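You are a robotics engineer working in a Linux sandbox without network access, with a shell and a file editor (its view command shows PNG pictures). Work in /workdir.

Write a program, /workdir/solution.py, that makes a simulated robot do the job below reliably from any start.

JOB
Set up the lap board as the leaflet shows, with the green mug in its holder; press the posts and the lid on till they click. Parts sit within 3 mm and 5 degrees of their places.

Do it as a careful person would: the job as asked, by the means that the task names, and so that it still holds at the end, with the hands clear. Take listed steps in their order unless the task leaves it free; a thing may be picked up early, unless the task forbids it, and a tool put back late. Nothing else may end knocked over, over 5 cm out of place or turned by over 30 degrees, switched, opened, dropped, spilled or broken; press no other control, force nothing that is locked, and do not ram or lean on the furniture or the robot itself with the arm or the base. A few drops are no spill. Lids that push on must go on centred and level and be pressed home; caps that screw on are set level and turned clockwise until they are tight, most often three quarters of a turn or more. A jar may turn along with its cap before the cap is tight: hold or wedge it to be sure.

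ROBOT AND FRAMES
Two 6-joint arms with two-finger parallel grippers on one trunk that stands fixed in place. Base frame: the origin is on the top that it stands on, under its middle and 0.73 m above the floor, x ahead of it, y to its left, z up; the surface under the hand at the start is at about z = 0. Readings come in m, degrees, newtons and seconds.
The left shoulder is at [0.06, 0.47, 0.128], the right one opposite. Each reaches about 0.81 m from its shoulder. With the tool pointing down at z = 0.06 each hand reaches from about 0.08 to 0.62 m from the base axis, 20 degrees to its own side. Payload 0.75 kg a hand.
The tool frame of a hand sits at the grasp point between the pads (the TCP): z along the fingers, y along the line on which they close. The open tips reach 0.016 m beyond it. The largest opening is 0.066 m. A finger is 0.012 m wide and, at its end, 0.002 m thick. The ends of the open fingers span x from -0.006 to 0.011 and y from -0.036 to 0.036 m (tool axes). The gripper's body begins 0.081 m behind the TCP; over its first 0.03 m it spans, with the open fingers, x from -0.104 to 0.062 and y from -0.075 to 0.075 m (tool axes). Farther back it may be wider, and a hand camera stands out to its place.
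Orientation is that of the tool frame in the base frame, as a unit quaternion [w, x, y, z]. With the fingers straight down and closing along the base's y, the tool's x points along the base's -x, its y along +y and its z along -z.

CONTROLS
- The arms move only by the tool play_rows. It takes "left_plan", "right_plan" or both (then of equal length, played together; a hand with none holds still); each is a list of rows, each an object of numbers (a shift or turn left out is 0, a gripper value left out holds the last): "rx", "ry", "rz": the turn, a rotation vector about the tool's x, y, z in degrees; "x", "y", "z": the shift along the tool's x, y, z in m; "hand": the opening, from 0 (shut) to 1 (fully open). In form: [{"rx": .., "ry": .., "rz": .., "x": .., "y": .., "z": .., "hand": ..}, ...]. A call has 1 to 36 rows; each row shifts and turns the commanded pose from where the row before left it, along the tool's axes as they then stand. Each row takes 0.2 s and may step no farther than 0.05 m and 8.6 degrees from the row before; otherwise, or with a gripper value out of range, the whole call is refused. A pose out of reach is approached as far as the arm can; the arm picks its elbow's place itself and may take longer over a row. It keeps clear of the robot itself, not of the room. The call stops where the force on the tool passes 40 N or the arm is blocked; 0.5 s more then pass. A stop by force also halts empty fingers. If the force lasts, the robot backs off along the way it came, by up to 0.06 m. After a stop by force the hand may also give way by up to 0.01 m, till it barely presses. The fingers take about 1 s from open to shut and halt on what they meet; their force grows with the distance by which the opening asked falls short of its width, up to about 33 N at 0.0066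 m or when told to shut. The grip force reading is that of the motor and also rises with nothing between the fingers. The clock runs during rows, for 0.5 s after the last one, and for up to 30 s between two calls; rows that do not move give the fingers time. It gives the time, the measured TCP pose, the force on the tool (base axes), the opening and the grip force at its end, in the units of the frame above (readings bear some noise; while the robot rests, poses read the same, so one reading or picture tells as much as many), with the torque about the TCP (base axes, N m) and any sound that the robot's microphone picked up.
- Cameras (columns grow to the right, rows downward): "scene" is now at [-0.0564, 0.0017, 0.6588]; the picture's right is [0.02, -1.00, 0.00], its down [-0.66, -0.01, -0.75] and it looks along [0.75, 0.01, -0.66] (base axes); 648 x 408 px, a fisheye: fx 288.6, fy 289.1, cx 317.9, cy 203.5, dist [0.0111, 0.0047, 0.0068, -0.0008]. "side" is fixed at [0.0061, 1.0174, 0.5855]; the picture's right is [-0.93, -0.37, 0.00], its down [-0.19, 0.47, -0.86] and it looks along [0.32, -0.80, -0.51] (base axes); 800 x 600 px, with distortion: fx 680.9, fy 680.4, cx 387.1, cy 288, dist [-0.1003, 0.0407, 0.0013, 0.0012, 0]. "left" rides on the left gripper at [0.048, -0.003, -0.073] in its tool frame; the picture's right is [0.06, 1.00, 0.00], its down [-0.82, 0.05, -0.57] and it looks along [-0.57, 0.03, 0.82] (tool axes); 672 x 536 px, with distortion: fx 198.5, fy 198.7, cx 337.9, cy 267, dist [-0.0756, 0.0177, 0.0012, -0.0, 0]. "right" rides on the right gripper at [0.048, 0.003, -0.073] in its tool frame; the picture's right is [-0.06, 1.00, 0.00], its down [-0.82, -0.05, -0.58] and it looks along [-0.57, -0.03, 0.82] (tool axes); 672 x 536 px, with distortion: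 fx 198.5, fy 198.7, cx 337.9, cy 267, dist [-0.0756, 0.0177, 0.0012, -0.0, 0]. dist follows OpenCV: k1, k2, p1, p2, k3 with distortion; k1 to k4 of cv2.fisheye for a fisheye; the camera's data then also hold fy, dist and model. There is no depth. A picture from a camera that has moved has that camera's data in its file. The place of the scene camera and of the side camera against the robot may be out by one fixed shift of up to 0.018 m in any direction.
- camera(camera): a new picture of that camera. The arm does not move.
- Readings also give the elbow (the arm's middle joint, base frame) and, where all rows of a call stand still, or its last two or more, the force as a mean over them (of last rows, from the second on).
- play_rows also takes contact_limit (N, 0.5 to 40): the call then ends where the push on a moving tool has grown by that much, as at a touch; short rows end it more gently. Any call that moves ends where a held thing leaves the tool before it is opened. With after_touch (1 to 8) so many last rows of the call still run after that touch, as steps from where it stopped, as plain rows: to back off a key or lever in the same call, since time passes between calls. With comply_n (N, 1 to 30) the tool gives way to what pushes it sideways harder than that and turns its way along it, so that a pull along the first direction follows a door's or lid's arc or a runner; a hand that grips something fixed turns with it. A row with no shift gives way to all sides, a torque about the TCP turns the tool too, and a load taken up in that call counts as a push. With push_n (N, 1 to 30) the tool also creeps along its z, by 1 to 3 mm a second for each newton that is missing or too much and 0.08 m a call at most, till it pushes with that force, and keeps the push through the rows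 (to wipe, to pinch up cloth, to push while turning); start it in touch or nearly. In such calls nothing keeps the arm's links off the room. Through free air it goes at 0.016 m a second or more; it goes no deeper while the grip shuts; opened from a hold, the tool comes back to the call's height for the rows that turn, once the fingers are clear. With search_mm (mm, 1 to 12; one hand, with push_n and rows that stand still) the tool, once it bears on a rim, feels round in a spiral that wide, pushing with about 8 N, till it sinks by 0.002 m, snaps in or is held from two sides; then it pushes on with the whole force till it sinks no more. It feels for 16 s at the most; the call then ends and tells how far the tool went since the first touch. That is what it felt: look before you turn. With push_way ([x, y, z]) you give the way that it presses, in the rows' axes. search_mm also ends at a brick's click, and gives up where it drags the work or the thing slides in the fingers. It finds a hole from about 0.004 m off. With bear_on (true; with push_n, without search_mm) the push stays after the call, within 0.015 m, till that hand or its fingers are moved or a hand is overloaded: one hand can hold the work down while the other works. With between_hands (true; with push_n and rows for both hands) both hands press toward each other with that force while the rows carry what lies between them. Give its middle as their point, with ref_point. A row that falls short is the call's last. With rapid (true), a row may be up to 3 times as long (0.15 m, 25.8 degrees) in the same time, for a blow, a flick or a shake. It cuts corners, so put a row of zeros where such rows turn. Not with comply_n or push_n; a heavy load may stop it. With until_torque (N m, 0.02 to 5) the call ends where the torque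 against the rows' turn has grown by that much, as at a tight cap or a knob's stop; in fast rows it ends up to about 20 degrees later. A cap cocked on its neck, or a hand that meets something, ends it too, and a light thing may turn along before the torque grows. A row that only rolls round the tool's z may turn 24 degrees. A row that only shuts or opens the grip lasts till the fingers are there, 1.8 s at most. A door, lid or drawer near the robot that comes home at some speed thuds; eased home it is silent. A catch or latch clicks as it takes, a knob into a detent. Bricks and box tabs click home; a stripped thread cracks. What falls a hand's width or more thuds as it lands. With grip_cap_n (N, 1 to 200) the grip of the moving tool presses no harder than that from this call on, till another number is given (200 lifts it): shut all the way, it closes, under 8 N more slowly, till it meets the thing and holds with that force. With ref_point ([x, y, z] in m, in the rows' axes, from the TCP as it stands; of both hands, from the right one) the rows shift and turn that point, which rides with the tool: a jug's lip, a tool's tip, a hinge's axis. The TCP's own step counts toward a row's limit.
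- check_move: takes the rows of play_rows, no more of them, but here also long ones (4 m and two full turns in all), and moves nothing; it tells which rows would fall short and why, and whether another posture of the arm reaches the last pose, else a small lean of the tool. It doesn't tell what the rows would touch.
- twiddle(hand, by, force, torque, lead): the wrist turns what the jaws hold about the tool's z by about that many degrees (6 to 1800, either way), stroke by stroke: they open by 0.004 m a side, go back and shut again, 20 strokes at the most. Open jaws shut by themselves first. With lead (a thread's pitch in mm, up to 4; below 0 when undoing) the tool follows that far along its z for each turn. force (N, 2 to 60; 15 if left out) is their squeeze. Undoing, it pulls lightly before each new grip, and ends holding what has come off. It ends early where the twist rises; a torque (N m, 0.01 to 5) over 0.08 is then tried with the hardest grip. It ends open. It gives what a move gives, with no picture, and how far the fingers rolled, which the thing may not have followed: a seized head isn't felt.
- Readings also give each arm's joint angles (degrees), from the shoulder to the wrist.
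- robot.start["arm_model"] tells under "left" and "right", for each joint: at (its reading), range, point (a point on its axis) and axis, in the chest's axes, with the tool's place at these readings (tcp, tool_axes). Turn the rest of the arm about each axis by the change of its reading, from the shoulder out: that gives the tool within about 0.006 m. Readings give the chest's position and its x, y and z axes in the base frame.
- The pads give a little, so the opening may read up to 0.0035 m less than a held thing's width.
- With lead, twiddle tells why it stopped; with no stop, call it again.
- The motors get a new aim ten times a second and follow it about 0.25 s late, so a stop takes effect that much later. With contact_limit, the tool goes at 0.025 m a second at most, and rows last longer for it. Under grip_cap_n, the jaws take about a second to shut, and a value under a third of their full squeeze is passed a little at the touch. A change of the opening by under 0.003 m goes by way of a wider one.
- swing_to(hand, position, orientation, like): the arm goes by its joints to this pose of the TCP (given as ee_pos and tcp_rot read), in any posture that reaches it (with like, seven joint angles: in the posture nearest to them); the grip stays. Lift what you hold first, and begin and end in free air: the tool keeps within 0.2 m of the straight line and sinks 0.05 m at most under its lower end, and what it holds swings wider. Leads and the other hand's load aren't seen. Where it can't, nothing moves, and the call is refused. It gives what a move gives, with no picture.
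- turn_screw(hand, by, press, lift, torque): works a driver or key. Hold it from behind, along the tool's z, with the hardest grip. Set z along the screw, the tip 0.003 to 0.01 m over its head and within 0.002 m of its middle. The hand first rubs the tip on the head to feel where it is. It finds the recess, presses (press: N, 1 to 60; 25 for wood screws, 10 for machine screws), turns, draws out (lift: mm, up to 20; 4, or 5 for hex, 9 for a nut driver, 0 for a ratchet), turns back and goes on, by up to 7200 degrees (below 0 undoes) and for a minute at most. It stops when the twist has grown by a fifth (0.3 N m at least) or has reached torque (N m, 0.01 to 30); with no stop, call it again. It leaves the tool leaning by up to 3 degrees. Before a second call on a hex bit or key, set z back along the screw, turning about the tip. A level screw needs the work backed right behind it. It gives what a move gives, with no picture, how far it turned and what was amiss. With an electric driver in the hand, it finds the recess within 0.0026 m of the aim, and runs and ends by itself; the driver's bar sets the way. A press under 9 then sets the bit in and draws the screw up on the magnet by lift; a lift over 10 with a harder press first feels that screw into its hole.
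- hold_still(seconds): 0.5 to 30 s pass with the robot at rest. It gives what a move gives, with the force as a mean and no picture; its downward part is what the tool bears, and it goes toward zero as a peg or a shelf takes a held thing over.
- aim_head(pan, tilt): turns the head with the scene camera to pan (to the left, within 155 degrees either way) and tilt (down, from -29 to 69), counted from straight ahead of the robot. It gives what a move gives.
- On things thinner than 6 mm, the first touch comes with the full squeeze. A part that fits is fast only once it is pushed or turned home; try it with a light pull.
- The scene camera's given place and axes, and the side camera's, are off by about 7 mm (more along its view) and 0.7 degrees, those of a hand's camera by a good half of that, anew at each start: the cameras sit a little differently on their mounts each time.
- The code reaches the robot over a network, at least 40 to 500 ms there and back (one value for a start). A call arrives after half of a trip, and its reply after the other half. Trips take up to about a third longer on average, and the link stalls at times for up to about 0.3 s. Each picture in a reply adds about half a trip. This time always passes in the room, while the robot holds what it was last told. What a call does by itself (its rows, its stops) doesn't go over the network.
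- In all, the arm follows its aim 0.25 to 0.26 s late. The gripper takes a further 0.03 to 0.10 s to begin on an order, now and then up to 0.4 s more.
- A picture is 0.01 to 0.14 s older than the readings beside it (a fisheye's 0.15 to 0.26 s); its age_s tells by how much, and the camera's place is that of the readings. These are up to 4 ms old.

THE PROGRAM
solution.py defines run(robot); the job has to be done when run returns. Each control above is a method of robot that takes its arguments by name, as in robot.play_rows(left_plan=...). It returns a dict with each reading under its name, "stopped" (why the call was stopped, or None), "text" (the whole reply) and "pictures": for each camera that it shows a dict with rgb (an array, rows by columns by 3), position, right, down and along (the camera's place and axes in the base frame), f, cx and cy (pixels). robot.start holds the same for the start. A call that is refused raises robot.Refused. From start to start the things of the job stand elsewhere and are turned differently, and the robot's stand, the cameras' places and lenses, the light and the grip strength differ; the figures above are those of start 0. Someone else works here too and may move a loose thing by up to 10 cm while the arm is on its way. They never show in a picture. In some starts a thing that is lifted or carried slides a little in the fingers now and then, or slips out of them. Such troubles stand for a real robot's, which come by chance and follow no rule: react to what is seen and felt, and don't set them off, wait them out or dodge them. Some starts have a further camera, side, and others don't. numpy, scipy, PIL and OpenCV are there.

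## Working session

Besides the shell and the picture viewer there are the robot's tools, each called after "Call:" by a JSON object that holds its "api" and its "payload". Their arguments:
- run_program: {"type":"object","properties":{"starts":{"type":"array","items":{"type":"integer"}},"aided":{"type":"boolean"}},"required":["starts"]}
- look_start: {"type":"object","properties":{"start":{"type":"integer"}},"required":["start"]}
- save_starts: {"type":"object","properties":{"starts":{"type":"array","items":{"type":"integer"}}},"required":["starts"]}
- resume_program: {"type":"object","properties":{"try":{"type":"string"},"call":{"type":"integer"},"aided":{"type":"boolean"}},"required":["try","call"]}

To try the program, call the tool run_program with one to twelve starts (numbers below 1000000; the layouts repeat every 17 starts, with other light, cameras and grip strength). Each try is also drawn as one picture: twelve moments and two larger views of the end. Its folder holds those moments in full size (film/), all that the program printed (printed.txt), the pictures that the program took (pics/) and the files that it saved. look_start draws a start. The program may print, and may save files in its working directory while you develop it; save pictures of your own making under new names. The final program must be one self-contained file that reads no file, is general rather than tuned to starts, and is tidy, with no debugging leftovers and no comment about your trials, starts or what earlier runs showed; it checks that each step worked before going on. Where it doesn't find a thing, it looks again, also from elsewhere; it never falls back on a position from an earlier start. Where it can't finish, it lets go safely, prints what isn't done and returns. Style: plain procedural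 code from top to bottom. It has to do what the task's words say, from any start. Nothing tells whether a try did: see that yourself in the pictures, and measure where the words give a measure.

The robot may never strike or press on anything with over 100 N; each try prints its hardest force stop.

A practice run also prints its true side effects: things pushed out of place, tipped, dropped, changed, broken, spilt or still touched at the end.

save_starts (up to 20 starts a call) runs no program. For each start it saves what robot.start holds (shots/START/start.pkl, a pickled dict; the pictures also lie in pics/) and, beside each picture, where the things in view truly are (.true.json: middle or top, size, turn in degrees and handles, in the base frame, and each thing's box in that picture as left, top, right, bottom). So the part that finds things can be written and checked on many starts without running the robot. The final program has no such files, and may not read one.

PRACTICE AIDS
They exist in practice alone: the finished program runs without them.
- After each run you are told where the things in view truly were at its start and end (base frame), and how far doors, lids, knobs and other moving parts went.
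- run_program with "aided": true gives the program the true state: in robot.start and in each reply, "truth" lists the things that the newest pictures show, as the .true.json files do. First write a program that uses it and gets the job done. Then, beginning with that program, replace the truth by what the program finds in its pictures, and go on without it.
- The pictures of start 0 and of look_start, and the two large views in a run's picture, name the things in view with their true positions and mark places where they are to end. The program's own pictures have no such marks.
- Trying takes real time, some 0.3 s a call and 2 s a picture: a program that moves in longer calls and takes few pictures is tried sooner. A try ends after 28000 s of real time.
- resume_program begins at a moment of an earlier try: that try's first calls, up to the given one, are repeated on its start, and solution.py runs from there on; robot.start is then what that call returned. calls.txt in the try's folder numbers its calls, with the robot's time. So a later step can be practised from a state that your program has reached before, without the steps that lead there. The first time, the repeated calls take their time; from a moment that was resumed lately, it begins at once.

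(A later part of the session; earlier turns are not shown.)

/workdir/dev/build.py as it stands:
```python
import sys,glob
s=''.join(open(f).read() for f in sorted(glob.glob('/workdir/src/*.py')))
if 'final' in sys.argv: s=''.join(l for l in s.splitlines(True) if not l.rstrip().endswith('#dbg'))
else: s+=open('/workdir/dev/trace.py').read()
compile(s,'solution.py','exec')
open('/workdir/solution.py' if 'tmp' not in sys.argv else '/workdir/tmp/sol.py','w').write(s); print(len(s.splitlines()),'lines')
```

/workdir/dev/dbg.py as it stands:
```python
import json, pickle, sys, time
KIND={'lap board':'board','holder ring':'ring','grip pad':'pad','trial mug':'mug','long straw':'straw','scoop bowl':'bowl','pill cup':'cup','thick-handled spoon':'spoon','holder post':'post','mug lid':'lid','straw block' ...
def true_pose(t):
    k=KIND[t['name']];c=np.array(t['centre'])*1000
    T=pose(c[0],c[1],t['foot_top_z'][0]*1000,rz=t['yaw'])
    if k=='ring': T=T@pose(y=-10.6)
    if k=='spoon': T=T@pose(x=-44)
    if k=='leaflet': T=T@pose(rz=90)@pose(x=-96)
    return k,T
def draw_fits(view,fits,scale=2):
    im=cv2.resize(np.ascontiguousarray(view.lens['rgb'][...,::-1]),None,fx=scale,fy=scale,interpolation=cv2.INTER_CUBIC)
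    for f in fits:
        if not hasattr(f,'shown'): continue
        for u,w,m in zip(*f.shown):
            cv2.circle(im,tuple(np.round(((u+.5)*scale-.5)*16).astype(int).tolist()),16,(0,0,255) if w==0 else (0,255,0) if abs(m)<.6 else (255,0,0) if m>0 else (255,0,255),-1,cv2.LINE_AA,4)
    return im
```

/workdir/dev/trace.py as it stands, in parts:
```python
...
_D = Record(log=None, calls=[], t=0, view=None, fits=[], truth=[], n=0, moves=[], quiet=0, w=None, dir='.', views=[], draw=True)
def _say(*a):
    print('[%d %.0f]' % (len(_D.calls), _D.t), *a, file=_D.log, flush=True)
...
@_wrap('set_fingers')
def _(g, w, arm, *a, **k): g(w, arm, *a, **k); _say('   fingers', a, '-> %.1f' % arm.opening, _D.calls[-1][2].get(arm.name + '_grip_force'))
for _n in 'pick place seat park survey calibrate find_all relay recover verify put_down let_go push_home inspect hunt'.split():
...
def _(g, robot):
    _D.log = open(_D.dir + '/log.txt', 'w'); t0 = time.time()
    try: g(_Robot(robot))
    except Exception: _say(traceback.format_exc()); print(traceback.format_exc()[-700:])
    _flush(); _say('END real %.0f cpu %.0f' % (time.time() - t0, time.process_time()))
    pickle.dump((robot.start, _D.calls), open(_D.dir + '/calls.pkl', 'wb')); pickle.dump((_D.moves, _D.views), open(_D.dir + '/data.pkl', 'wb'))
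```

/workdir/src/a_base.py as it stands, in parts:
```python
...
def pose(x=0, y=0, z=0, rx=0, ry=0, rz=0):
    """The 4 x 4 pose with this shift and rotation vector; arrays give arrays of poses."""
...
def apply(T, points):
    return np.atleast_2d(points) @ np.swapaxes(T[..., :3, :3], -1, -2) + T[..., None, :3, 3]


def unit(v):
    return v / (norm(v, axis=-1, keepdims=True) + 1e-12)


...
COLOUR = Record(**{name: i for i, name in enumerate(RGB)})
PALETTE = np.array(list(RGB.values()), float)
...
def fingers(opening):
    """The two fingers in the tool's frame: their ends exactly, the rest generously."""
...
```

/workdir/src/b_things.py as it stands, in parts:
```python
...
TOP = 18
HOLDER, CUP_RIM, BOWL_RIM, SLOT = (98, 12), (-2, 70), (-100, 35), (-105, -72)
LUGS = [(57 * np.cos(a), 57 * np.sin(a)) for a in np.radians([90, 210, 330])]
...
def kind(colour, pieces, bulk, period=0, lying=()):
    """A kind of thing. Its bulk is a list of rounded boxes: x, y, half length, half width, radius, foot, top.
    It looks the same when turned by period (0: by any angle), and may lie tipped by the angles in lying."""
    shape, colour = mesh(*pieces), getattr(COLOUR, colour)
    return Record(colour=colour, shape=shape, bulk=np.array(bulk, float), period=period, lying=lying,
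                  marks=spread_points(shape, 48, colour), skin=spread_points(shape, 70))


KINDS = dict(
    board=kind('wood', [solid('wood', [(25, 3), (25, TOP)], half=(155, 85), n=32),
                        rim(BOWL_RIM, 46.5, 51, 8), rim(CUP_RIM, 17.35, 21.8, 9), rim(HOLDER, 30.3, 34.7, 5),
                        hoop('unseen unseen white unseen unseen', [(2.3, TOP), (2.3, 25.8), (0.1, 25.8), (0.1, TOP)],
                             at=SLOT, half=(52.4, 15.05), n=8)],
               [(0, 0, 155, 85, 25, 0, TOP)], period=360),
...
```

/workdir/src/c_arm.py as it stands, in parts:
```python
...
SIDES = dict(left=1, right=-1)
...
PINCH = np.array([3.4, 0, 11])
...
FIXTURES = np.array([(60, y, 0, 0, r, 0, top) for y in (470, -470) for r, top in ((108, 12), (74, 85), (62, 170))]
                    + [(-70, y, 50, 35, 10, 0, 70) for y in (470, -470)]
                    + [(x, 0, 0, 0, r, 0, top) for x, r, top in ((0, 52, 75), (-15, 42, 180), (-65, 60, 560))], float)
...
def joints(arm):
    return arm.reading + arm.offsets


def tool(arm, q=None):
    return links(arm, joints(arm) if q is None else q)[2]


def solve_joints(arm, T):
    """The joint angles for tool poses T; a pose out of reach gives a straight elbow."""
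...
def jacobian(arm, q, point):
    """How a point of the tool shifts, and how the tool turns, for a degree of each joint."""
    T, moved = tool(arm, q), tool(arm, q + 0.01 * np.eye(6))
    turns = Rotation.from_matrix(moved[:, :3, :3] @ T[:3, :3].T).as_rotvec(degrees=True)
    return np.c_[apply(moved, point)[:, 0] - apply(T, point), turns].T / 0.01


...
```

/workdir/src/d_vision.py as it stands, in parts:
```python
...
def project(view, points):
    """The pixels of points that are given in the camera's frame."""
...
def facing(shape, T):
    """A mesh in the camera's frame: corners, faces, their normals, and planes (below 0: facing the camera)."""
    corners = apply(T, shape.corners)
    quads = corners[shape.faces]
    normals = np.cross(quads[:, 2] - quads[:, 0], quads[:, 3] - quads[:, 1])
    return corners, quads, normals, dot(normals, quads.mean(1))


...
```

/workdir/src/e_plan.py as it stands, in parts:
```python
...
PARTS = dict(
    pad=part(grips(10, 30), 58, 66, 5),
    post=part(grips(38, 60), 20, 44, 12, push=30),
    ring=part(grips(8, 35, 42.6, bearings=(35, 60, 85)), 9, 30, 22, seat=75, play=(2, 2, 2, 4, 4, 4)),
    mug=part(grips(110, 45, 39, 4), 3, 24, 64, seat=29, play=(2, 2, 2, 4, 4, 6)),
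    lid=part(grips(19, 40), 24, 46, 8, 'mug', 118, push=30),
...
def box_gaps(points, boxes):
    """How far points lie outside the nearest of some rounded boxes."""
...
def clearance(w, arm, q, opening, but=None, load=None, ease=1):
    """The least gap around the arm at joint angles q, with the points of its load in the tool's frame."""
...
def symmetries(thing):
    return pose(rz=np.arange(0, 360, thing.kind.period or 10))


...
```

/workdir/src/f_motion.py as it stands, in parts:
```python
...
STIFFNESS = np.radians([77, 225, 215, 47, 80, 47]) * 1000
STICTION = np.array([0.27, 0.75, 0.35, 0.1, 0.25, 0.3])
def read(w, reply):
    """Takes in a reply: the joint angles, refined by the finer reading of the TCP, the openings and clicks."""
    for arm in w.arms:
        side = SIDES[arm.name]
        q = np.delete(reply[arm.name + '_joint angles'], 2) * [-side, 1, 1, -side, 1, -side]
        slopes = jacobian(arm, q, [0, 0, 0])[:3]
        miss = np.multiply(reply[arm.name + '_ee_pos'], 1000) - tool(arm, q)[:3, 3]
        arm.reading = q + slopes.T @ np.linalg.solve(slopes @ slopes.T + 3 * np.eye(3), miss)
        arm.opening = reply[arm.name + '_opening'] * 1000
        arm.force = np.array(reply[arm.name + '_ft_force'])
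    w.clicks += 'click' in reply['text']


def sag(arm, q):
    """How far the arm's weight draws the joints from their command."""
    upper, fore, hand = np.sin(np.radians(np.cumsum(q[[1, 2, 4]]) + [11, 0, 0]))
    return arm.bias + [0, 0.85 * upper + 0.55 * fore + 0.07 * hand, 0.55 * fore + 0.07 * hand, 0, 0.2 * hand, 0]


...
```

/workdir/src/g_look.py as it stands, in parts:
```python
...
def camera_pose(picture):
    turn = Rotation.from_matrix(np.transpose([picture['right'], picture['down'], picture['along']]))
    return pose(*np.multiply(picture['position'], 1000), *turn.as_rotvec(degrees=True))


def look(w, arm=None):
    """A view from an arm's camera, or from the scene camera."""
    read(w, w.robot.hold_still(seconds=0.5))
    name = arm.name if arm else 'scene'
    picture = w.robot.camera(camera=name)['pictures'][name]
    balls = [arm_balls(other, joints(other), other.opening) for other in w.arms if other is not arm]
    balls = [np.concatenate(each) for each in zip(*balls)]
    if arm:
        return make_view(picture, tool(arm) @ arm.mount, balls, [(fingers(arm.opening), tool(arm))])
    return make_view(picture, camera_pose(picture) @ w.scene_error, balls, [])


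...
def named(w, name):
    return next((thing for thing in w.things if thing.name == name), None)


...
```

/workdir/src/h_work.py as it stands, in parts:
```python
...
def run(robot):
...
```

```bash
cd /workdir && cat > dev/mock.py <<'E'
"""A crude stand-in robot for catching errors in the logic: python dev/mock.py START [events]"""
import sys,os,pickle,json,subprocess
subprocess.run([sys.executable,'/workdir/dev/build.py','tmp'])
exec(compile(open('/workdir/tmp/sol.py').read(),'/workdir/tmp/sol.py','exec'))
exec(open('/workdir/dev/dbg.py').read())
class Mock:
    class Refused(Exception): pass
    def __init__(s,st,events=()):
        s.rng=np.random.default_rng(st); s0=pickle.load(open(f'/workdir/shots/{st%17}/start.pkl','rb')); s.s0=s0; s.t=0; s.events=[e.split(':') for e in events]
        TR={}
        for cam in s0['pictures']:
            for t in json.load(open(f'/workdir/shots/{st%17}/pics/000_{cam}.true.json'))['things']:
                if t['name'] in KIND: TR[tuple(t['centre'])]=true_pose(t)
        s.things=[Record(name=k,kind=KINDS[k],T=T,clicked=False,on=None) for k,T in TR.values()]
        s.arms={}
        for h in SIDES:
            a=Record(name=h,offsets=s.rng.normal(0,[1.5,.5,.5,4,1,4]),bias=s.rng.normal(0,.1,6),held=None,opening=66.)
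            a.reading=np.delete(s0[h+'_joint angles'],2)*[-SIDES[h],1,1,-SIDES[h],1,-SIDES[h]]; a.cmd=tool(a,a.reading-sag(a,a.reading))
            a.given=inv(tool(a,a.reading))@camera_pose(s0['pictures'][h]); a.mount=pose(*s.rng.normal(0,[2,2,2,.2,.2,.2]))@a.given; s.arms[h]=a
        s.scene=camera_pose(pickle.load(open('/workdir/shots/4/start.pkl','rb'))['pictures']['scene']); s.err=pose(*s.rng.normal(0,[7,7,7,.5,.5,.5]))
        s.start=dict(s.reply(),pictures=s0['pictures']); s.gap=99
    def reply(s,text='',stopped=None):
        r=dict(text=text,stopped=stopped,t=s.t)
        for h,a in s.arms.items():
            r[h+'_joint angles']=np.insert(a.reading*[-SIDES[h],1,1,-SIDES[h],1,-SIDES[h]],2,0).round(1).tolist(); r[h+'_ee_pos']=(tool(a,a.reading)[:3,3]/1000).round(4).tolist()
            r[h+'_opening']=a.opening/1000; r[h+'_ft_force']=[0,0,0]; r[h+'_grip_force']=0
        return r
    def aim_head(s,**k): return s.reply()
    def hold_still(s,seconds): s.t+=seconds; return s.reply()
    def swing_to(s,hand,position,orientation,like=None):
        a=s.arms[hand]; a.cmd=pose(*np.multiply(position,1000),*Rotation.from_quat(np.roll(orientation,-1)).as_rotvec(degrees=True)); s.step(a,0); return s.reply()
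    def seats(s,t):
        B=named(s,'board').T; p=PARTS[t.name]; base=named(s,p.base).T
        return [base@pose(*at,p.seat) for at in dict(post=np.add(HOLDER,LUGS),lid=[(0,0)],straw=[(0,0)],cup=[CUP_RIM],bowl=[BOWL_RIM],spoon=[SLOT]).get(t.name,[HOLDER])]
    def floor(s,t):
        for S in s.seats(t):
            if norm(S[:2,3]-t.T[:2,3])<(9 if t.name in('straw','mug') else 3.5): return S[2,3],S
        return (TOP if box_gaps(apply(inv(named(s,'board').T),t.T[:3,3]*[1,1,0]+[0,0,1]),KINDS['board'].bulk)[0]<0 else 0),None
    def step(s,a,jit):
        c=solve_joints(a,a.cmd); c=c+sag(a,c)+jit; a.reading=np.clip(a.reading,c-STICTION,c+STICTION); s.t+=.2; text=''
        if a.held:
            t=a.held; t.T=tool(a)@a.hold; z,S=(a.z,a.S) if getattr(a,'touch',0) else s.floor(t); a.z,a.S=z,S; F=0
            a.touch=apply(t.T,t.kind.shape.corners)[:,2].min()<z
            if a.touch:
                for _ in range(4):
                    J=jacobian(a,joints(a),a.hold[:3,3])[2]; d=np.degrees(J)/STIFFNESS; f=(z-apply(t.T,t.kind.shape.corners)[:,2].min())/(J@d); F+=f; a.reading=a.reading+d*f; t.T=tool(a)@a.hold
            if F>17 and S is not None and not t.clicked and t.name in('post','lid'): t.clicked=True; text='sound: a click'
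        near=min(s.things,key=lambda t:box_gaps(apply(inv(t.T)@tool(a),PINCH),t.kind.bulk)[0]+99*(t.name not in PARTS))
        g=clearance(s,a,joints(a),a.opening,a.held or near)
        if g<0: _say('COLLISION %.1f'%g,near.name)
        return text
    def event(s,what,name):
        for e in s.events:
            if e[:2]==[what,name]: s.events.remove(e); _say('EVENT',e); return [float(x) for x in e[2:]] or [0]
    def play_rows(s,left_plan=None,right_plan=None,**k):
        a=s.arms['left' if left_plan else 'right']; rows=left_plan or right_plan; text=''; jit=s.rng.normal(0,.15,6)*('hand' not in rows[0])
        if len(rows)>36: raise s.Refused('rows')
        if not a.held and len(rows)>8:
            E=a.cmd
            for r in rows: E=E@pose(*[r.get(k,0)*1000 for k in 'xyz'],*[r.get('r'+k,0) for k in 'xyz'])
            t=min([t for t in s.things if t.name in PARTS],key=lambda t:norm(t.T[:2,3]-E[:2,3]))
            if norm(t.T[:2,3]-E[:2,3])<60 and E[2,3]<apply(t.T,t.kind.skin)[:,2].max()+90 and s.event('move',t.name):
                t=named(s,'block') if t.name=='straw' else t
                for _ in range(200):
                    D=pose(*unit(s.rng.normal(size=2))*s.rng.uniform(40,100))
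                    if min(box_gaps(apply(inv(o.T)@D@t.T,t.kind.skin),o.kind.bulk).min() for o in s.things if o is not t and (o.name,t.name)!=('straw','block'))>25 and box_gaps(apply(D@t.T,t.kind.skin),FIXTURES).min()>25: break
                t.T=D@t.T
                if t.name=='block': named(s,'straw').T=D@named(s,'straw').T
        for i,r in enumerate(rows):
            v=np.array([r.get(k,0)*1000 for k in 'xyz']+[r.get('r'+k,0) for k in 'xyz'])
            if norm(v[:3])>50 or norm(v[3:])>8.6: raise s.Refused('step %s'%v)
            a.cmd=a.cmd@pose(*v); text+=s.step(a,jit)
            if a.held and len(rows)>8 and i==2:
                e=s.event('drop',a.held.name)
                if e:
                    t=a.held; a.held=None; a.opening=0; R=pose(rz=s.rng.uniform(0,360))@pose(ry=e[0]); R=pose(z=-apply(R,t.kind.shape.corners)[:,2].min())@R
                    for k in range(300):
                        T=pose(*t.T[:2,3]+s.rng.normal(0,10+k/3,2))@R
                        if min(box_gaps(apply(inv(o.T)@T,t.kind.skin),o.kind.bulk).min() for o in s.things if o is not t)>12 and box_gaps(apply(T,t.kind.skin),FIXTURES).min()>25: break
                    t.T=T; return s.reply('thud','a held thing left the tool')
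            if 'hand' in r:
                want=r['hand']*66
                if a.held and want>a.opening:
                    t=a.held; a.held=None; a.touch=0; z,S=s.floor(t)
                    if t.T[2,2]>.9: t.T=pose(*(t.T if S is None else S)[:2,3],z,rz=np.degrees(np.arctan2(t.T[1,0],t.T[0,0])))
                elif not a.held and want<a.opening:
                    for t in s.things:
                        if t.name in PARTS and want<PARTS[t.name].width<a.opening and norm(apply(t.T@symmetries(t)[:,None]@PARTS[t.name].grips,PINCH)-apply(tool(a),PINCH),axis=-1).min()<7:
                            a.held=t; a.hold=inv(tool(a))@t.T; a.touch=0
                a.opening=PARTS[a.held.name].width-1 if a.held else want
        s.t+=.7; return s.reply(text)
    def camera(s,camera):
        a=s.arms.get(camera); given=tool(a,a.reading)@a.given if a else s.scene; T=tool(a)@a.mount if a else given@s.err
        lens=s.s0['pictures'][camera]; view=Record(lens=lens); H,W=lens['rgb'].shape[:2]; im=np.full((H*2,W*2,3),130,np.uint8); polys=[]
        bodies=[(t.kind.shape,t.T,t.name) for t in s.things]+[(fingers(b.opening),tool(b),'f') for b in s.arms.values()]
        for shape,P,name in bodies:
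            _,quads,normals,planes=facing(shape,inv(T)@P)
            for q,n,c,pc in zip(quads[planes<0],unit(normals[planes<0]),shape.colours[planes<0],shape.piece[planes<0]):
                if name=='f' and c==COLOUR.unseen: continue
                k=1 if name in('board','leaflet') else int(norm(q[0]-q[3])/6)+1
                for j in range(k):
                    u=np.array([q[0]+(q[3]-q[0])*j/k,q[1]+(q[2]-q[1])*j/k,q[1]+(q[2]-q[1])*(j+1)/k,q[0]+(q[3]-q[0])*(j+1)/k])
                    d=norm(u.mean(0))+(name=='board')*(3000+3000*(pc==0))+(name=='leaflet')*9000
                    if name in('board','leaflet'): u=np.linspace(u,np.roll(u,-1,0),30,axis=1).reshape(-1,3)
                    if unit(u)[:,2].max()<.3: continue
                    u=u[unit(u)[:,2]>.02]
                    polys.append((d,u,PALETTE[c]*(.8+.2*(T[:3,:3]@n)[2])))
        for d,u,c in sorted(polys,key=lambda p:-p[0]):
            cv2.fillPoly(im,[np.round((project(view,u)*2+.5)*16).astype(np.int32)],c.tolist(),cv2.LINE_8,4)
        im=cv2.GaussianBlur(cv2.resize(im,(W,H),interpolation=cv2.INTER_AREA),(0,0),.7)
        back={v:k for k,v in KIND.items()}
        truth=[dict(name=back[t.name],centre=(apply(t.T,(t.kind.shape.corners.min(0)+t.kind.shape.corners.max(0))/2)[0]/1000).tolist(),yaw=np.degrees(np.arctan2(t.T[1,0],t.T[0,0])),tilt=0,foot_top_z=0) for t in s.things]
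        return dict(text='',stopped=None,truth=truth,pictures={camera:dict(lens,rgb=im,position=given[:3,3]/1000,right=given[:3,0],down=given[:3,1],along=given[:3,2])})
if __name__=='__main__':
    st=int(sys.argv[1]); _D.dir=f'/workdir/tmp/mock{st}'; os.makedirs(_D.dir,exist_ok=True); os.system(f'rm -f {_D.dir}/*')
    m=Mock(st,sys.argv[2:]); run(m)
    print(st,'sim %.0f s'%m.t,'calls',len(_D.calls),'pics',len(_D.views),'NOT PLACED:',[t.name for t in m.things if t.name in PARTS and m.floor(t)[1] is None],'collisions',open(_D.dir+'/log.txt').read().count('COLLISION'))
E
export OMP_NUM_THREADS=1 OPENBLAS_NUM_THREADS=1; time python dev/mock.py 0; head -c 9000 tmp/mock0/log.txt
```

```text
1148 lines
Traceback (most recent call last):
  File "/workdir/tmp/sol.py", line 1145, in _
    try: g(_Robot(robot))
         ~^^^^^^^^^^^^^^^
  File "/workdir/tmp/sol.py", line 1032, in run
    find_all(w)
    ~~~~~~~~^^^
  File "/workdir/tmp/sol.py", line 1095, in <lambda>
    if g: globals()[name] = lambda *a, **k: f(g, *a, **k)
                                            ~^^^^^^^^^^^^
  File "/workdir/tmp/sol.py", line 1140, in _
    try: return g(*a, **k)
                ~^^^^^^^^^
  File "/workdir/tmp/sol.py", line 820, in find_all
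    raise Trouble('the %s is nowhere to be seen' % name)
Trouble: the board is nowhere to be seen

0 sim 70 s calls 51 pics 15 NOT PLACED: ['ring', 'pad', 'mug', 'straw', 'bowl', 'cup', 'spoon', 'post', 'post', 'post', 'lid'] collisions 0
[3 1]     move l 2 at [378.4 358.6 318. ] miss [ 0.2  0.  -1.1] [ 0.08  0.24 -0.06 -0.11  0.19  0.  ] F [0 0 0] open 66.0
[3 1] PARK left
[4 3]     move l 5 at [263.5 470.6 360.5] miss [ 1.2  0.6 -0.5] [ 0.38  0.16  0.01 -0.22 -0.17  0.1 ] F [0 0 0] open 66.0
[6 5]     move r 5 at [ 303.  -108.1  318.7] miss [ 0.5  0.8 -0.3] [ 0.01  0.05 -0.03 -0.01 -0.2  -0.03] F [0 0 0] open 66.0
[6 5] PARK right
[7 8]     move r 13 at [ 260.8 -470.2  360.6] miss [-1.4 -0.2 -0.4] [ 0.02 -0.21  0.2  -0.08  0.1   0.  ] F [0 0 0] open 66.0
[7 8] FIND_ALL
[9 9] LOOK scene v009
[9 9]   search board () share 0.97 [ 286.   41.    0.   -0.   -0. -179.] n 227 ERR [-11.1 -12.7  -0. ] yaw 0.3 tilt 0.0/0 z 0 0.9s
[9 9]   search leaflet () share 1.00 [495.  62.   0.   0.   0.   1.] n 173 ERR [-13.  -11.3   0. ] yaw 0.9 tilt 0.0/0 z 0 0.4s
[9 9]   search block () share 0.96 [ 335. -350.    0.    0.    0.   87.] n 55 ERR [ -9.5 -12.8   0. ] yaw -1.2 tilt 0.0/0 z 0 0.3s
[9 9]   search bowl () share 1.00 [261. 278.   0.   0.   0.   2.] n 88 ERR [-15.8 -14.7   0. ] yaw 0.0 tilt 0.0/0 z 0 0.1s
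[9 9]   search mug () share 1.00 [ 392. -180.    0.    0.    0.   -0.] n 94 ERR [-11.5 -11.    0. ] yaw 0.0 tilt 0.0/0 z 0 0.1s
[9 9]   search ring () share 1.00 [458. 495.   0.   0.   0.  31.] n 113 ERR [-17.9 -15.1   0. ] yaw 0.3 tilt 0.0/0 z 0 0.2s
[9 9]   search pad () share 1.00 [ 493. -346.    0.    0.    0.   -0.] n 36 ERR [ -8.7 -12.3   0. ] yaw 0.0 tilt 0.0/0 z 0 0.1s
[9 9]   search cup () share 1.00 [476. 373.   0.   0.   0.  -1.] n 32 ERR [-22.2 -17.3   0. ] yaw 0.0 tilt 0.0/0 z 0 0.1s
[9 9]   search straw () share 1.00 [ 340. -353.    5.    0.    0.    1.] n 57 ERR [ -3.6 -15.6   0. ] yaw 0.0 tilt 0.0/0 z 0 0.0s
[9 9]   search lid () share 1.00 [ 149. -320.    0.    0.    0.    0.] n 84 ERR [ -8.7 -15.9   0. ] yaw 0.0 tilt 0.0/0 z 0 0.2s
[9 9]   search spoon () share 1.00 [ 262. -222.    0.    0.    0.  179.] n 109 ERR [ -8.8 -14.2   0. ] yaw 0.5 tilt 0.0/0 z 0 0.5s
[9 9]   search post () share 1.00 [177. 373.   0.   0.   0.  -0.] n 37 ERR [-16.4 -16.9   0. ] yaw 0.0 tilt 0.0/0 z 0 0.1s
[9 9]   search post () share 1.00 [188. 196.   0.   0.   0.   1.] n 37 ERR [-14.1 -13.9   0. ] yaw 0.0 tilt 0.0/0 z 0 0.1s
[9 9]   search post () share 0.97 [370. 297.   0.   0.   0.   0.] n 38 ERR [-19.  -15.8   0. ] yaw 0.0 tilt 0.0/0 z 0 0.1s
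[9 9] CALIBRATE
[11 9] LOOK scene v011
[11 9]   fit board share 0.99 n 227 moved [ 0.9  0.2 -0.9  1.  -0.9  0. ] ERR [-11.8 -12.6  -0.9] yaw 0.3 tilt 1.4/0 z 0
[11 9]   fit board share 0.99 n 227 moved [ 0.  0.  0.  0. -0. -0.] ERR [-11.8 -12.6  -0.9] yaw 0.3 tilt 1.4/0 z 0
[12 13]     move l 17 at [235.7 136.2 178.5] miss [-0.1 -0.2 -0.8] [ 0.14  0.1   0.05 -0.39 -0.08  0.1 ] F [0 0 0] open 66.0
[14 14] LOOK left v014
[14 14]   fit board share 0.99 n 294 moved [ -5.8 -14.4  -4.4   0.2  -1.3   0.7] ERR [-5.4  1.9 -4.4] yaw 1.0 tilt 1.3/0 z 0
[14 14]   fit board share 0.99 n 294 moved [ 0. -0. -0. -0.  0. -0.] ERR [-5.4  1.9 -4.4] yaw 1.0 tilt 1.3/0 z 0
[14 14]   fit fingers share 0.98 n 87 moved [4.6 0.4 3.  0.1 0.2 0. ] 
[14 14]   adjust [-0.55 -0.03 -0.06 -0.62 -0.16  0.28 -0.25 -0.15 -0.03  0.   -0.    0.  ] [-0. -0.  0.  0. -0.  0.  0.  0.  0. -0.  0. -0.] [-0.94 -0.53 -0.02  0.02 -0.04 -0.  ] ERR [-11.9  -3.2  -0. ] yaw 1.2 tilt 0.0/0 z 0 0.1s
[14 14]    misses [19.2 12.1 20.8]
[15 18]     move l 16 at [123.5 156.9 150. ] miss [-0.1  0.7  0.1] [ 0.   -0.28  0.22  0.   -0.18  0.07] F [0 0 0] open 66.0
[17 18] LOOK left v017
[17 18]   fit board share 0.99 n 191 moved [-3.3 -2.2 -7.6  0.5 -1.4 -0.6] ERR [-8.4 -0.7 -7.6] yaw 0.6 tilt 1.5/0 z 0
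[17 18]   fit board share 0.99 n 191 moved [-0.  0. -0.  0. -0.  0.] ERR [-8.4 -0.7 -7.6] yaw 0.6 tilt 1.5/0 z 0
[17 18]   fit fingers share 1.00 n 89 moved [4.4 0.2 2.9 0.1 0.2 0. ] 
[17 18]   adjust [-1.   -0.09 -0.19  0.17 -0.26  0.9  -2.35 -0.4  -0.35  0.   -0.01  0.01] [-0. -0. -0. -0. -0.  0.  0.  0.  0. -0.  0. -0.] [-3.72 -0.83 -0.3   0.04 -0.15  0.02] ERR [-9.9 -7.3 -0. ] yaw 0.3 tilt 0.0/0 z 0 0.1s
[17 18]    misses [ 2.4  7.5 11.5  5.8 11.5]
[18 21]     move l 8 at [197.1  68.2 230. ] miss [-0.5 -1.3 -1.1] [-0.15  0.28 -0.15  0.11 -0.   -0.3 ] F [0 0 0] open 66.0
[20 21] LOOK left v020
[20 21]   fit board share 1.00 n 261 moved [ 2.   0.1 -0.   0.6 -0.3 -1. ] ERR [-11.9  -7.3  -0. ] yaw -0.7 tilt 0.6/0 z 0
[20 21]   fit board share 1.00 n 261 moved [ 0.  0.  0. -0. -0. -0.] ERR [-11.9  -7.3  -0. ] yaw -0.7 tilt 0.6/0 z 0
[20 21]   fit fingers share 1.00 n 89 moved [ 2.2 -0.   2.6  0.1  0.2  0. ] 
[20 21]   adjust [-0.67  0.12 -0.01  0.35 -0.48 -0.13 -5.16 -0.41 -0.86 -0.01 -0.   -0.  ] [ 0. -0. -0. -0. -0.  0.  0.  0.  0. -0.  0. -0.] [-4.62 -2.4  -0.1   0.11 -0.16  0.08] ERR [-6.1 -6.1 -0. ] yaw 0.2 tilt 0.0/0 z 0 0.1s
[20 21]    misses [3.4 7.  2.8 6.  2.8 3.4 2.8]
[21 23]     move l 8 at [318.8 201.3 187.1] miss [-1.1 -0.3 -0.4] [-0.28 -0.07 -0.01  0.37 -0.04  0.3 ] F [0 0 0] open 66.0
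[23 24] LOOK left v023
[23 24]   fit board share 1.00 n 275 moved [-1.1  0.   0.3 -0.  -1.  -0.1] ERR [-4.8 -6.1  0.3] yaw 0.1 tilt 1.0/0 z 0
[23 24]   fit board share 1.00 n 275 moved [-0. -0.  0. -0. -0. -0.] ERR [-4.7 -6.1  0.3] yaw 0.1 tilt 1.0/0 z 0
[23 24]   fit fingers share 1.00 n 90 moved [-0.6 -0.   2.1  0.1  0.2  0. ] 
[23 24]   adjust [-0.7   0.13  0.03  0.43 -0.46  1.28 -4.66 -0.35 -1.34 -0.04 -0.01  0.01] [ 0. -0. -0. -0. -0.  0.  0.  0.  0. -0.  0. -0.] [-5.11 -3.28 -0.12  0.15 -0.17  0.11] ERR [-6.2 -5.3 -0. ] yaw -0.6 tilt 0.0/0 z 0 0.1s
[23 24]    misses [4.2 2.2 1.9 2.  1.9 1.8 1.9 2.4 1.9]
[24 28]     move l 19 at [363.6 156.5 206.6] miss [ 0.1 -0.4  0.2] [-0.    0.13 -0.18 -0.1   0.13  0.04] F [0 0 0] open 66.0
[26 29] LOOK left v026
[26 29]   fit board share 1.00 n 289 moved [-0.  -1.3 -0.7 -0.2  0.  -0.3] ERR [-6.2 -4.  -0.7] yaw -0.9 tilt 0.2/0 z 0
[26 29]   fit board share 1.00 n 289 moved [-0.  0. -0.  0.  0.  0.] ERR [-6.2 -4.  -0.8] yaw -0.9 tilt 0.2/0 z 0
[26 29]   fit fingers share 1.00 n 79 moved [-0.1  0.   1.6  0.1  0.2  0. ] 
[26 29]   adjust [ 0.33  0.01  0.3   0.41 -0.51  1.39 -4.56 -0.38 -2.87 -0.15 -0.14 -0.05] [-0. -0. -0.  0. -0.  0.  0.  0.  0. -0.  0. -0.] [-8.34 -3.78  4.59  0.57 -0.4   0.4 ] ERR [0.9 0.8 0. ] yaw 0.2 tilt 0.0/0 z 0 0.2s
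[26 29]    misses [0.7 0.6 0.2 0.7 0.2 0.8 0.2 0.7 0.2 0.6 0.2]
[27 31]     move l 8 at [283.8 239.7 152.9] miss [ 1.  -0.4  2.9] [ 0.09 -0.26 -0.19 -0.21  0.1  -0.01] F [0 0 0] open 66.0
[29 32] LOOK left v029
[29 32]   fit board share 0.99 n 293 moved [-0.   0.3  0.1  0.  -0.2 -0. ] ERR [1.  0.5 0.1] yaw 0.2 tilt 0.2/0 z 0
[29 32]   fit board share 0.99 n 293 moved [ 0.  0. -0. -0.  0.  0.] ERR [1.  0.5 0.1] yaw 0.2 tilt 0.2/0 z 0
[29 32]   fit fingers share 0.99 n 78 moved [ 0.   0.   0.2 -0.   0.1  0. ] 
[29 32]   adjust [ 0.4  -0.02  0.32  0.42 -0.52  1.47 -4.57 -0.38 -2.84 -0.14 -0.12 -0.04] [ 0. -0. -0.  0.  0. -0.  0.  0.  0. -0.  0. -0.] [-8.56 -4.1   4.82  0.57 -0.4   0.41] ERR [ 1.3  1.  -0. ] yaw 0.2 tilt 0.0/0 z 0 0.2s
[29 32]    misses [0.7 0.3 0.3 0.9 0.3 0.8 0.3 0.7 0.2 0.7 0.2 0.8 0.3]
[29 32] PARK left
[30 39]     move l 32 at [261.6 469.7 360.8] miss [-0.7 -0.3 -0.2] [ 0.   -0.22  0.21 -0.08 -0.12 -0.03] F [0 0 0] open 66.0
[31 43]     move r 15 at [256.6 -42.7 179.8] miss [2.7 0.2 0.5] [-0.26  0.15 -0.23 -0.09 -0.04  0.  ] F [0 0 0] open 66.0
[33 43] LOOK right v033
[33 43]   fit board share 1.00 n 312 moved [-28.4  19.6   3.2   2.7   5.4   1.7] ERR [ 28.7 -17.4   3.2] yaw 2.0 tilt 6.0/0 z 0
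[33 43]   fit board share 1.00 n 312 moved [-0.  0.  0.  0.  0. -0.] ERR [ 28.7 -17.4   3.2] yaw 2.0 tilt 6.0/0 z 0
[33 43]   fit fingers share 0.96 n 88 moved [ 2.   0.5  0.6 -0.2 -0.1 -0.1] 
[33 43]   adjust [ 0.26 -0.    0.28  0.41 -0.53  1.25 -4.6  -0.4  -2.59 -0.14 -0.12 -0.05] [ 0.98  0.09 -0.05  4.42 -0.3   2.26 -1.13 -0.19  0.14 -0.02 -0.    0.02] [-8.05 -4.3   4.81  0.58 -0.38  0.4 ] ERR [ 0.4 -0.  -0. ] yaw 0.3 tilt 0.0/0 z 0 0.2s
[33 43]    misses [2.3 0.9 0.5 1.1 0.5 0.8 0.5 1.2 0.5 1.2 0.5 1.4 0.5 8.2 4.7]
[34 47]     move r 14 at [ 265.8 -125.7  167.6] miss [-3.   0.5 -0.6] [ 0.3  -0.1   0.18  0.12  0.16  0.26] F [0 0 0] open 66.0
[36 47] LOOK right v036
[36 47]   fit board share 1.00 n 249 moved [ 4.9  1.7 -1.   0.4 -0.   0.2] ERR [-4.4 -1.7 -1. ] yaw 0.5 tilt 0.4/0 z 0
[36 47]   fit board share 1.00 n 249 moved [ 0.  0.  0.  0.  0. -0.] ERR [-4.4 -1.7 -1. ] yaw 0.5 tilt 0.4/0 z 0
[36 47]   fit fingers share 1.00 n 91 moved [ 0.9  0.3  0.8 -0.2 -0.1 -0.1] 
[36 47]   adjust [ 0.21 -0.    0.29  0.42 -0.52  1.39 -4.58 -0.39 -2.73 -0.14 -0.12 -0.05] [ 0.41  0.68 -0.07  5.89 -0.61  0.81 -2.18 -0.5  -0.05  0.09  0.02  0.03] [-8.07 -3.29  4.34  0.55 -0.36  0.44] ERR [ 0.   0.1 -0. ] yaw 0.1 tilt 0.0/0 z 0 0.3s
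[36 47]    misses [0.8 0.5 0.4 0.8 0.3 0.7 0.3 0.8 0.3 0.8 0.3 1.  0.4 4.3 0.8 1.5 0.8]
[37 49]     move r 5 at [ 346.3 -104.4  183.1] miss [-0.   0.7 -1.4] [ 0.19  0.18 -0.11 -0.31 -0.1  -0.23] F [0 0 0] open 66.0
[39 49] LOOK right v039
[39 49]   fit board share 1.00 n 277 moved [-0.1 -1.   0.7 -0.3  0. 
real	0m17.921s
user	0m17.548s
sys	0m0.308s
```

```bash
cd /workdir && tail -n 28 tmp/mock0/log.txt | cut -c1-260 | head -12; ls tmp/mock0
```

```text
[48 63]   fit board share 1.00 n 272 moved [ 0.  0. -0. -0.  0.  0.] ERR [-0.2  0.1  0. ] yaw -0.0 tilt 0.0/0 z 0
[48 63]   fit fingers share 1.00 n 92 moved [-0.1 -0.   0.1 -0.  -0.1 -0. ] 
[48 63]   adjust [ 0.19 -0.02  0.31  0.42 -0.52  1.45 -4.57 -0.38 -2.82 -0.14 -0.12 -0.05] [ 0.65  0.57 -0.11  5.47 -0.65  1.4  -2.04 -0.45 -0.48  0.12  0.04  0.09] [-8.62 -3.    3.93  0.55 -0.32  0.55] ERR [-0.2  0.1 -0. ] yaw -0.0 tilt 0.0/0 z 0 0.4s
[48 63]    misses [0.8 0.3 0.3 0.9 0.3 0.8 0.3 0.7 0.3 0.7 0.3 0.8 0.3 0.5 0.2 0.7 0.3 0.5 0.2 0.4 0.3 0.5 0.3 0.2 0.3]
[48 63] PARK right
[49 69]     move r 26 at [ 262.2 -469.4  363.6] miss [-0.   0.6  2.6] [ 0.22 -0.22 -0.33 -0.05 -0.16  0.1 ] F [0 0 0] open 66.0
[49 69] FIND_ALL
[51 70] LOOK scene v051
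[51 70]   search board () share 0.23 [ 297.   21.    0.   -0.   -0. -178.] n 54 ERR [ -0.2 -33.2  -0. ] yaw 0.5 tilt 0.0/0 z 0 0.8s
[51 70] TROUBLE find_all the board is nowhere to be seen
[51 70] Traceback (most recent call last):
  File "/workdir/tmp/sol.py", line 1145, in _
calls.pkl
data.pkl
log.txt
v009.jpg
v011.jpg
v014.jpg
v017.jpg
v020.jpg
v023.jpg
v026.jpg
v029.jpg
v033.jpg
v036.jpg
v039.jpg
v042.jpg
v045.jpg
v048.jpg
v051.jpg
```

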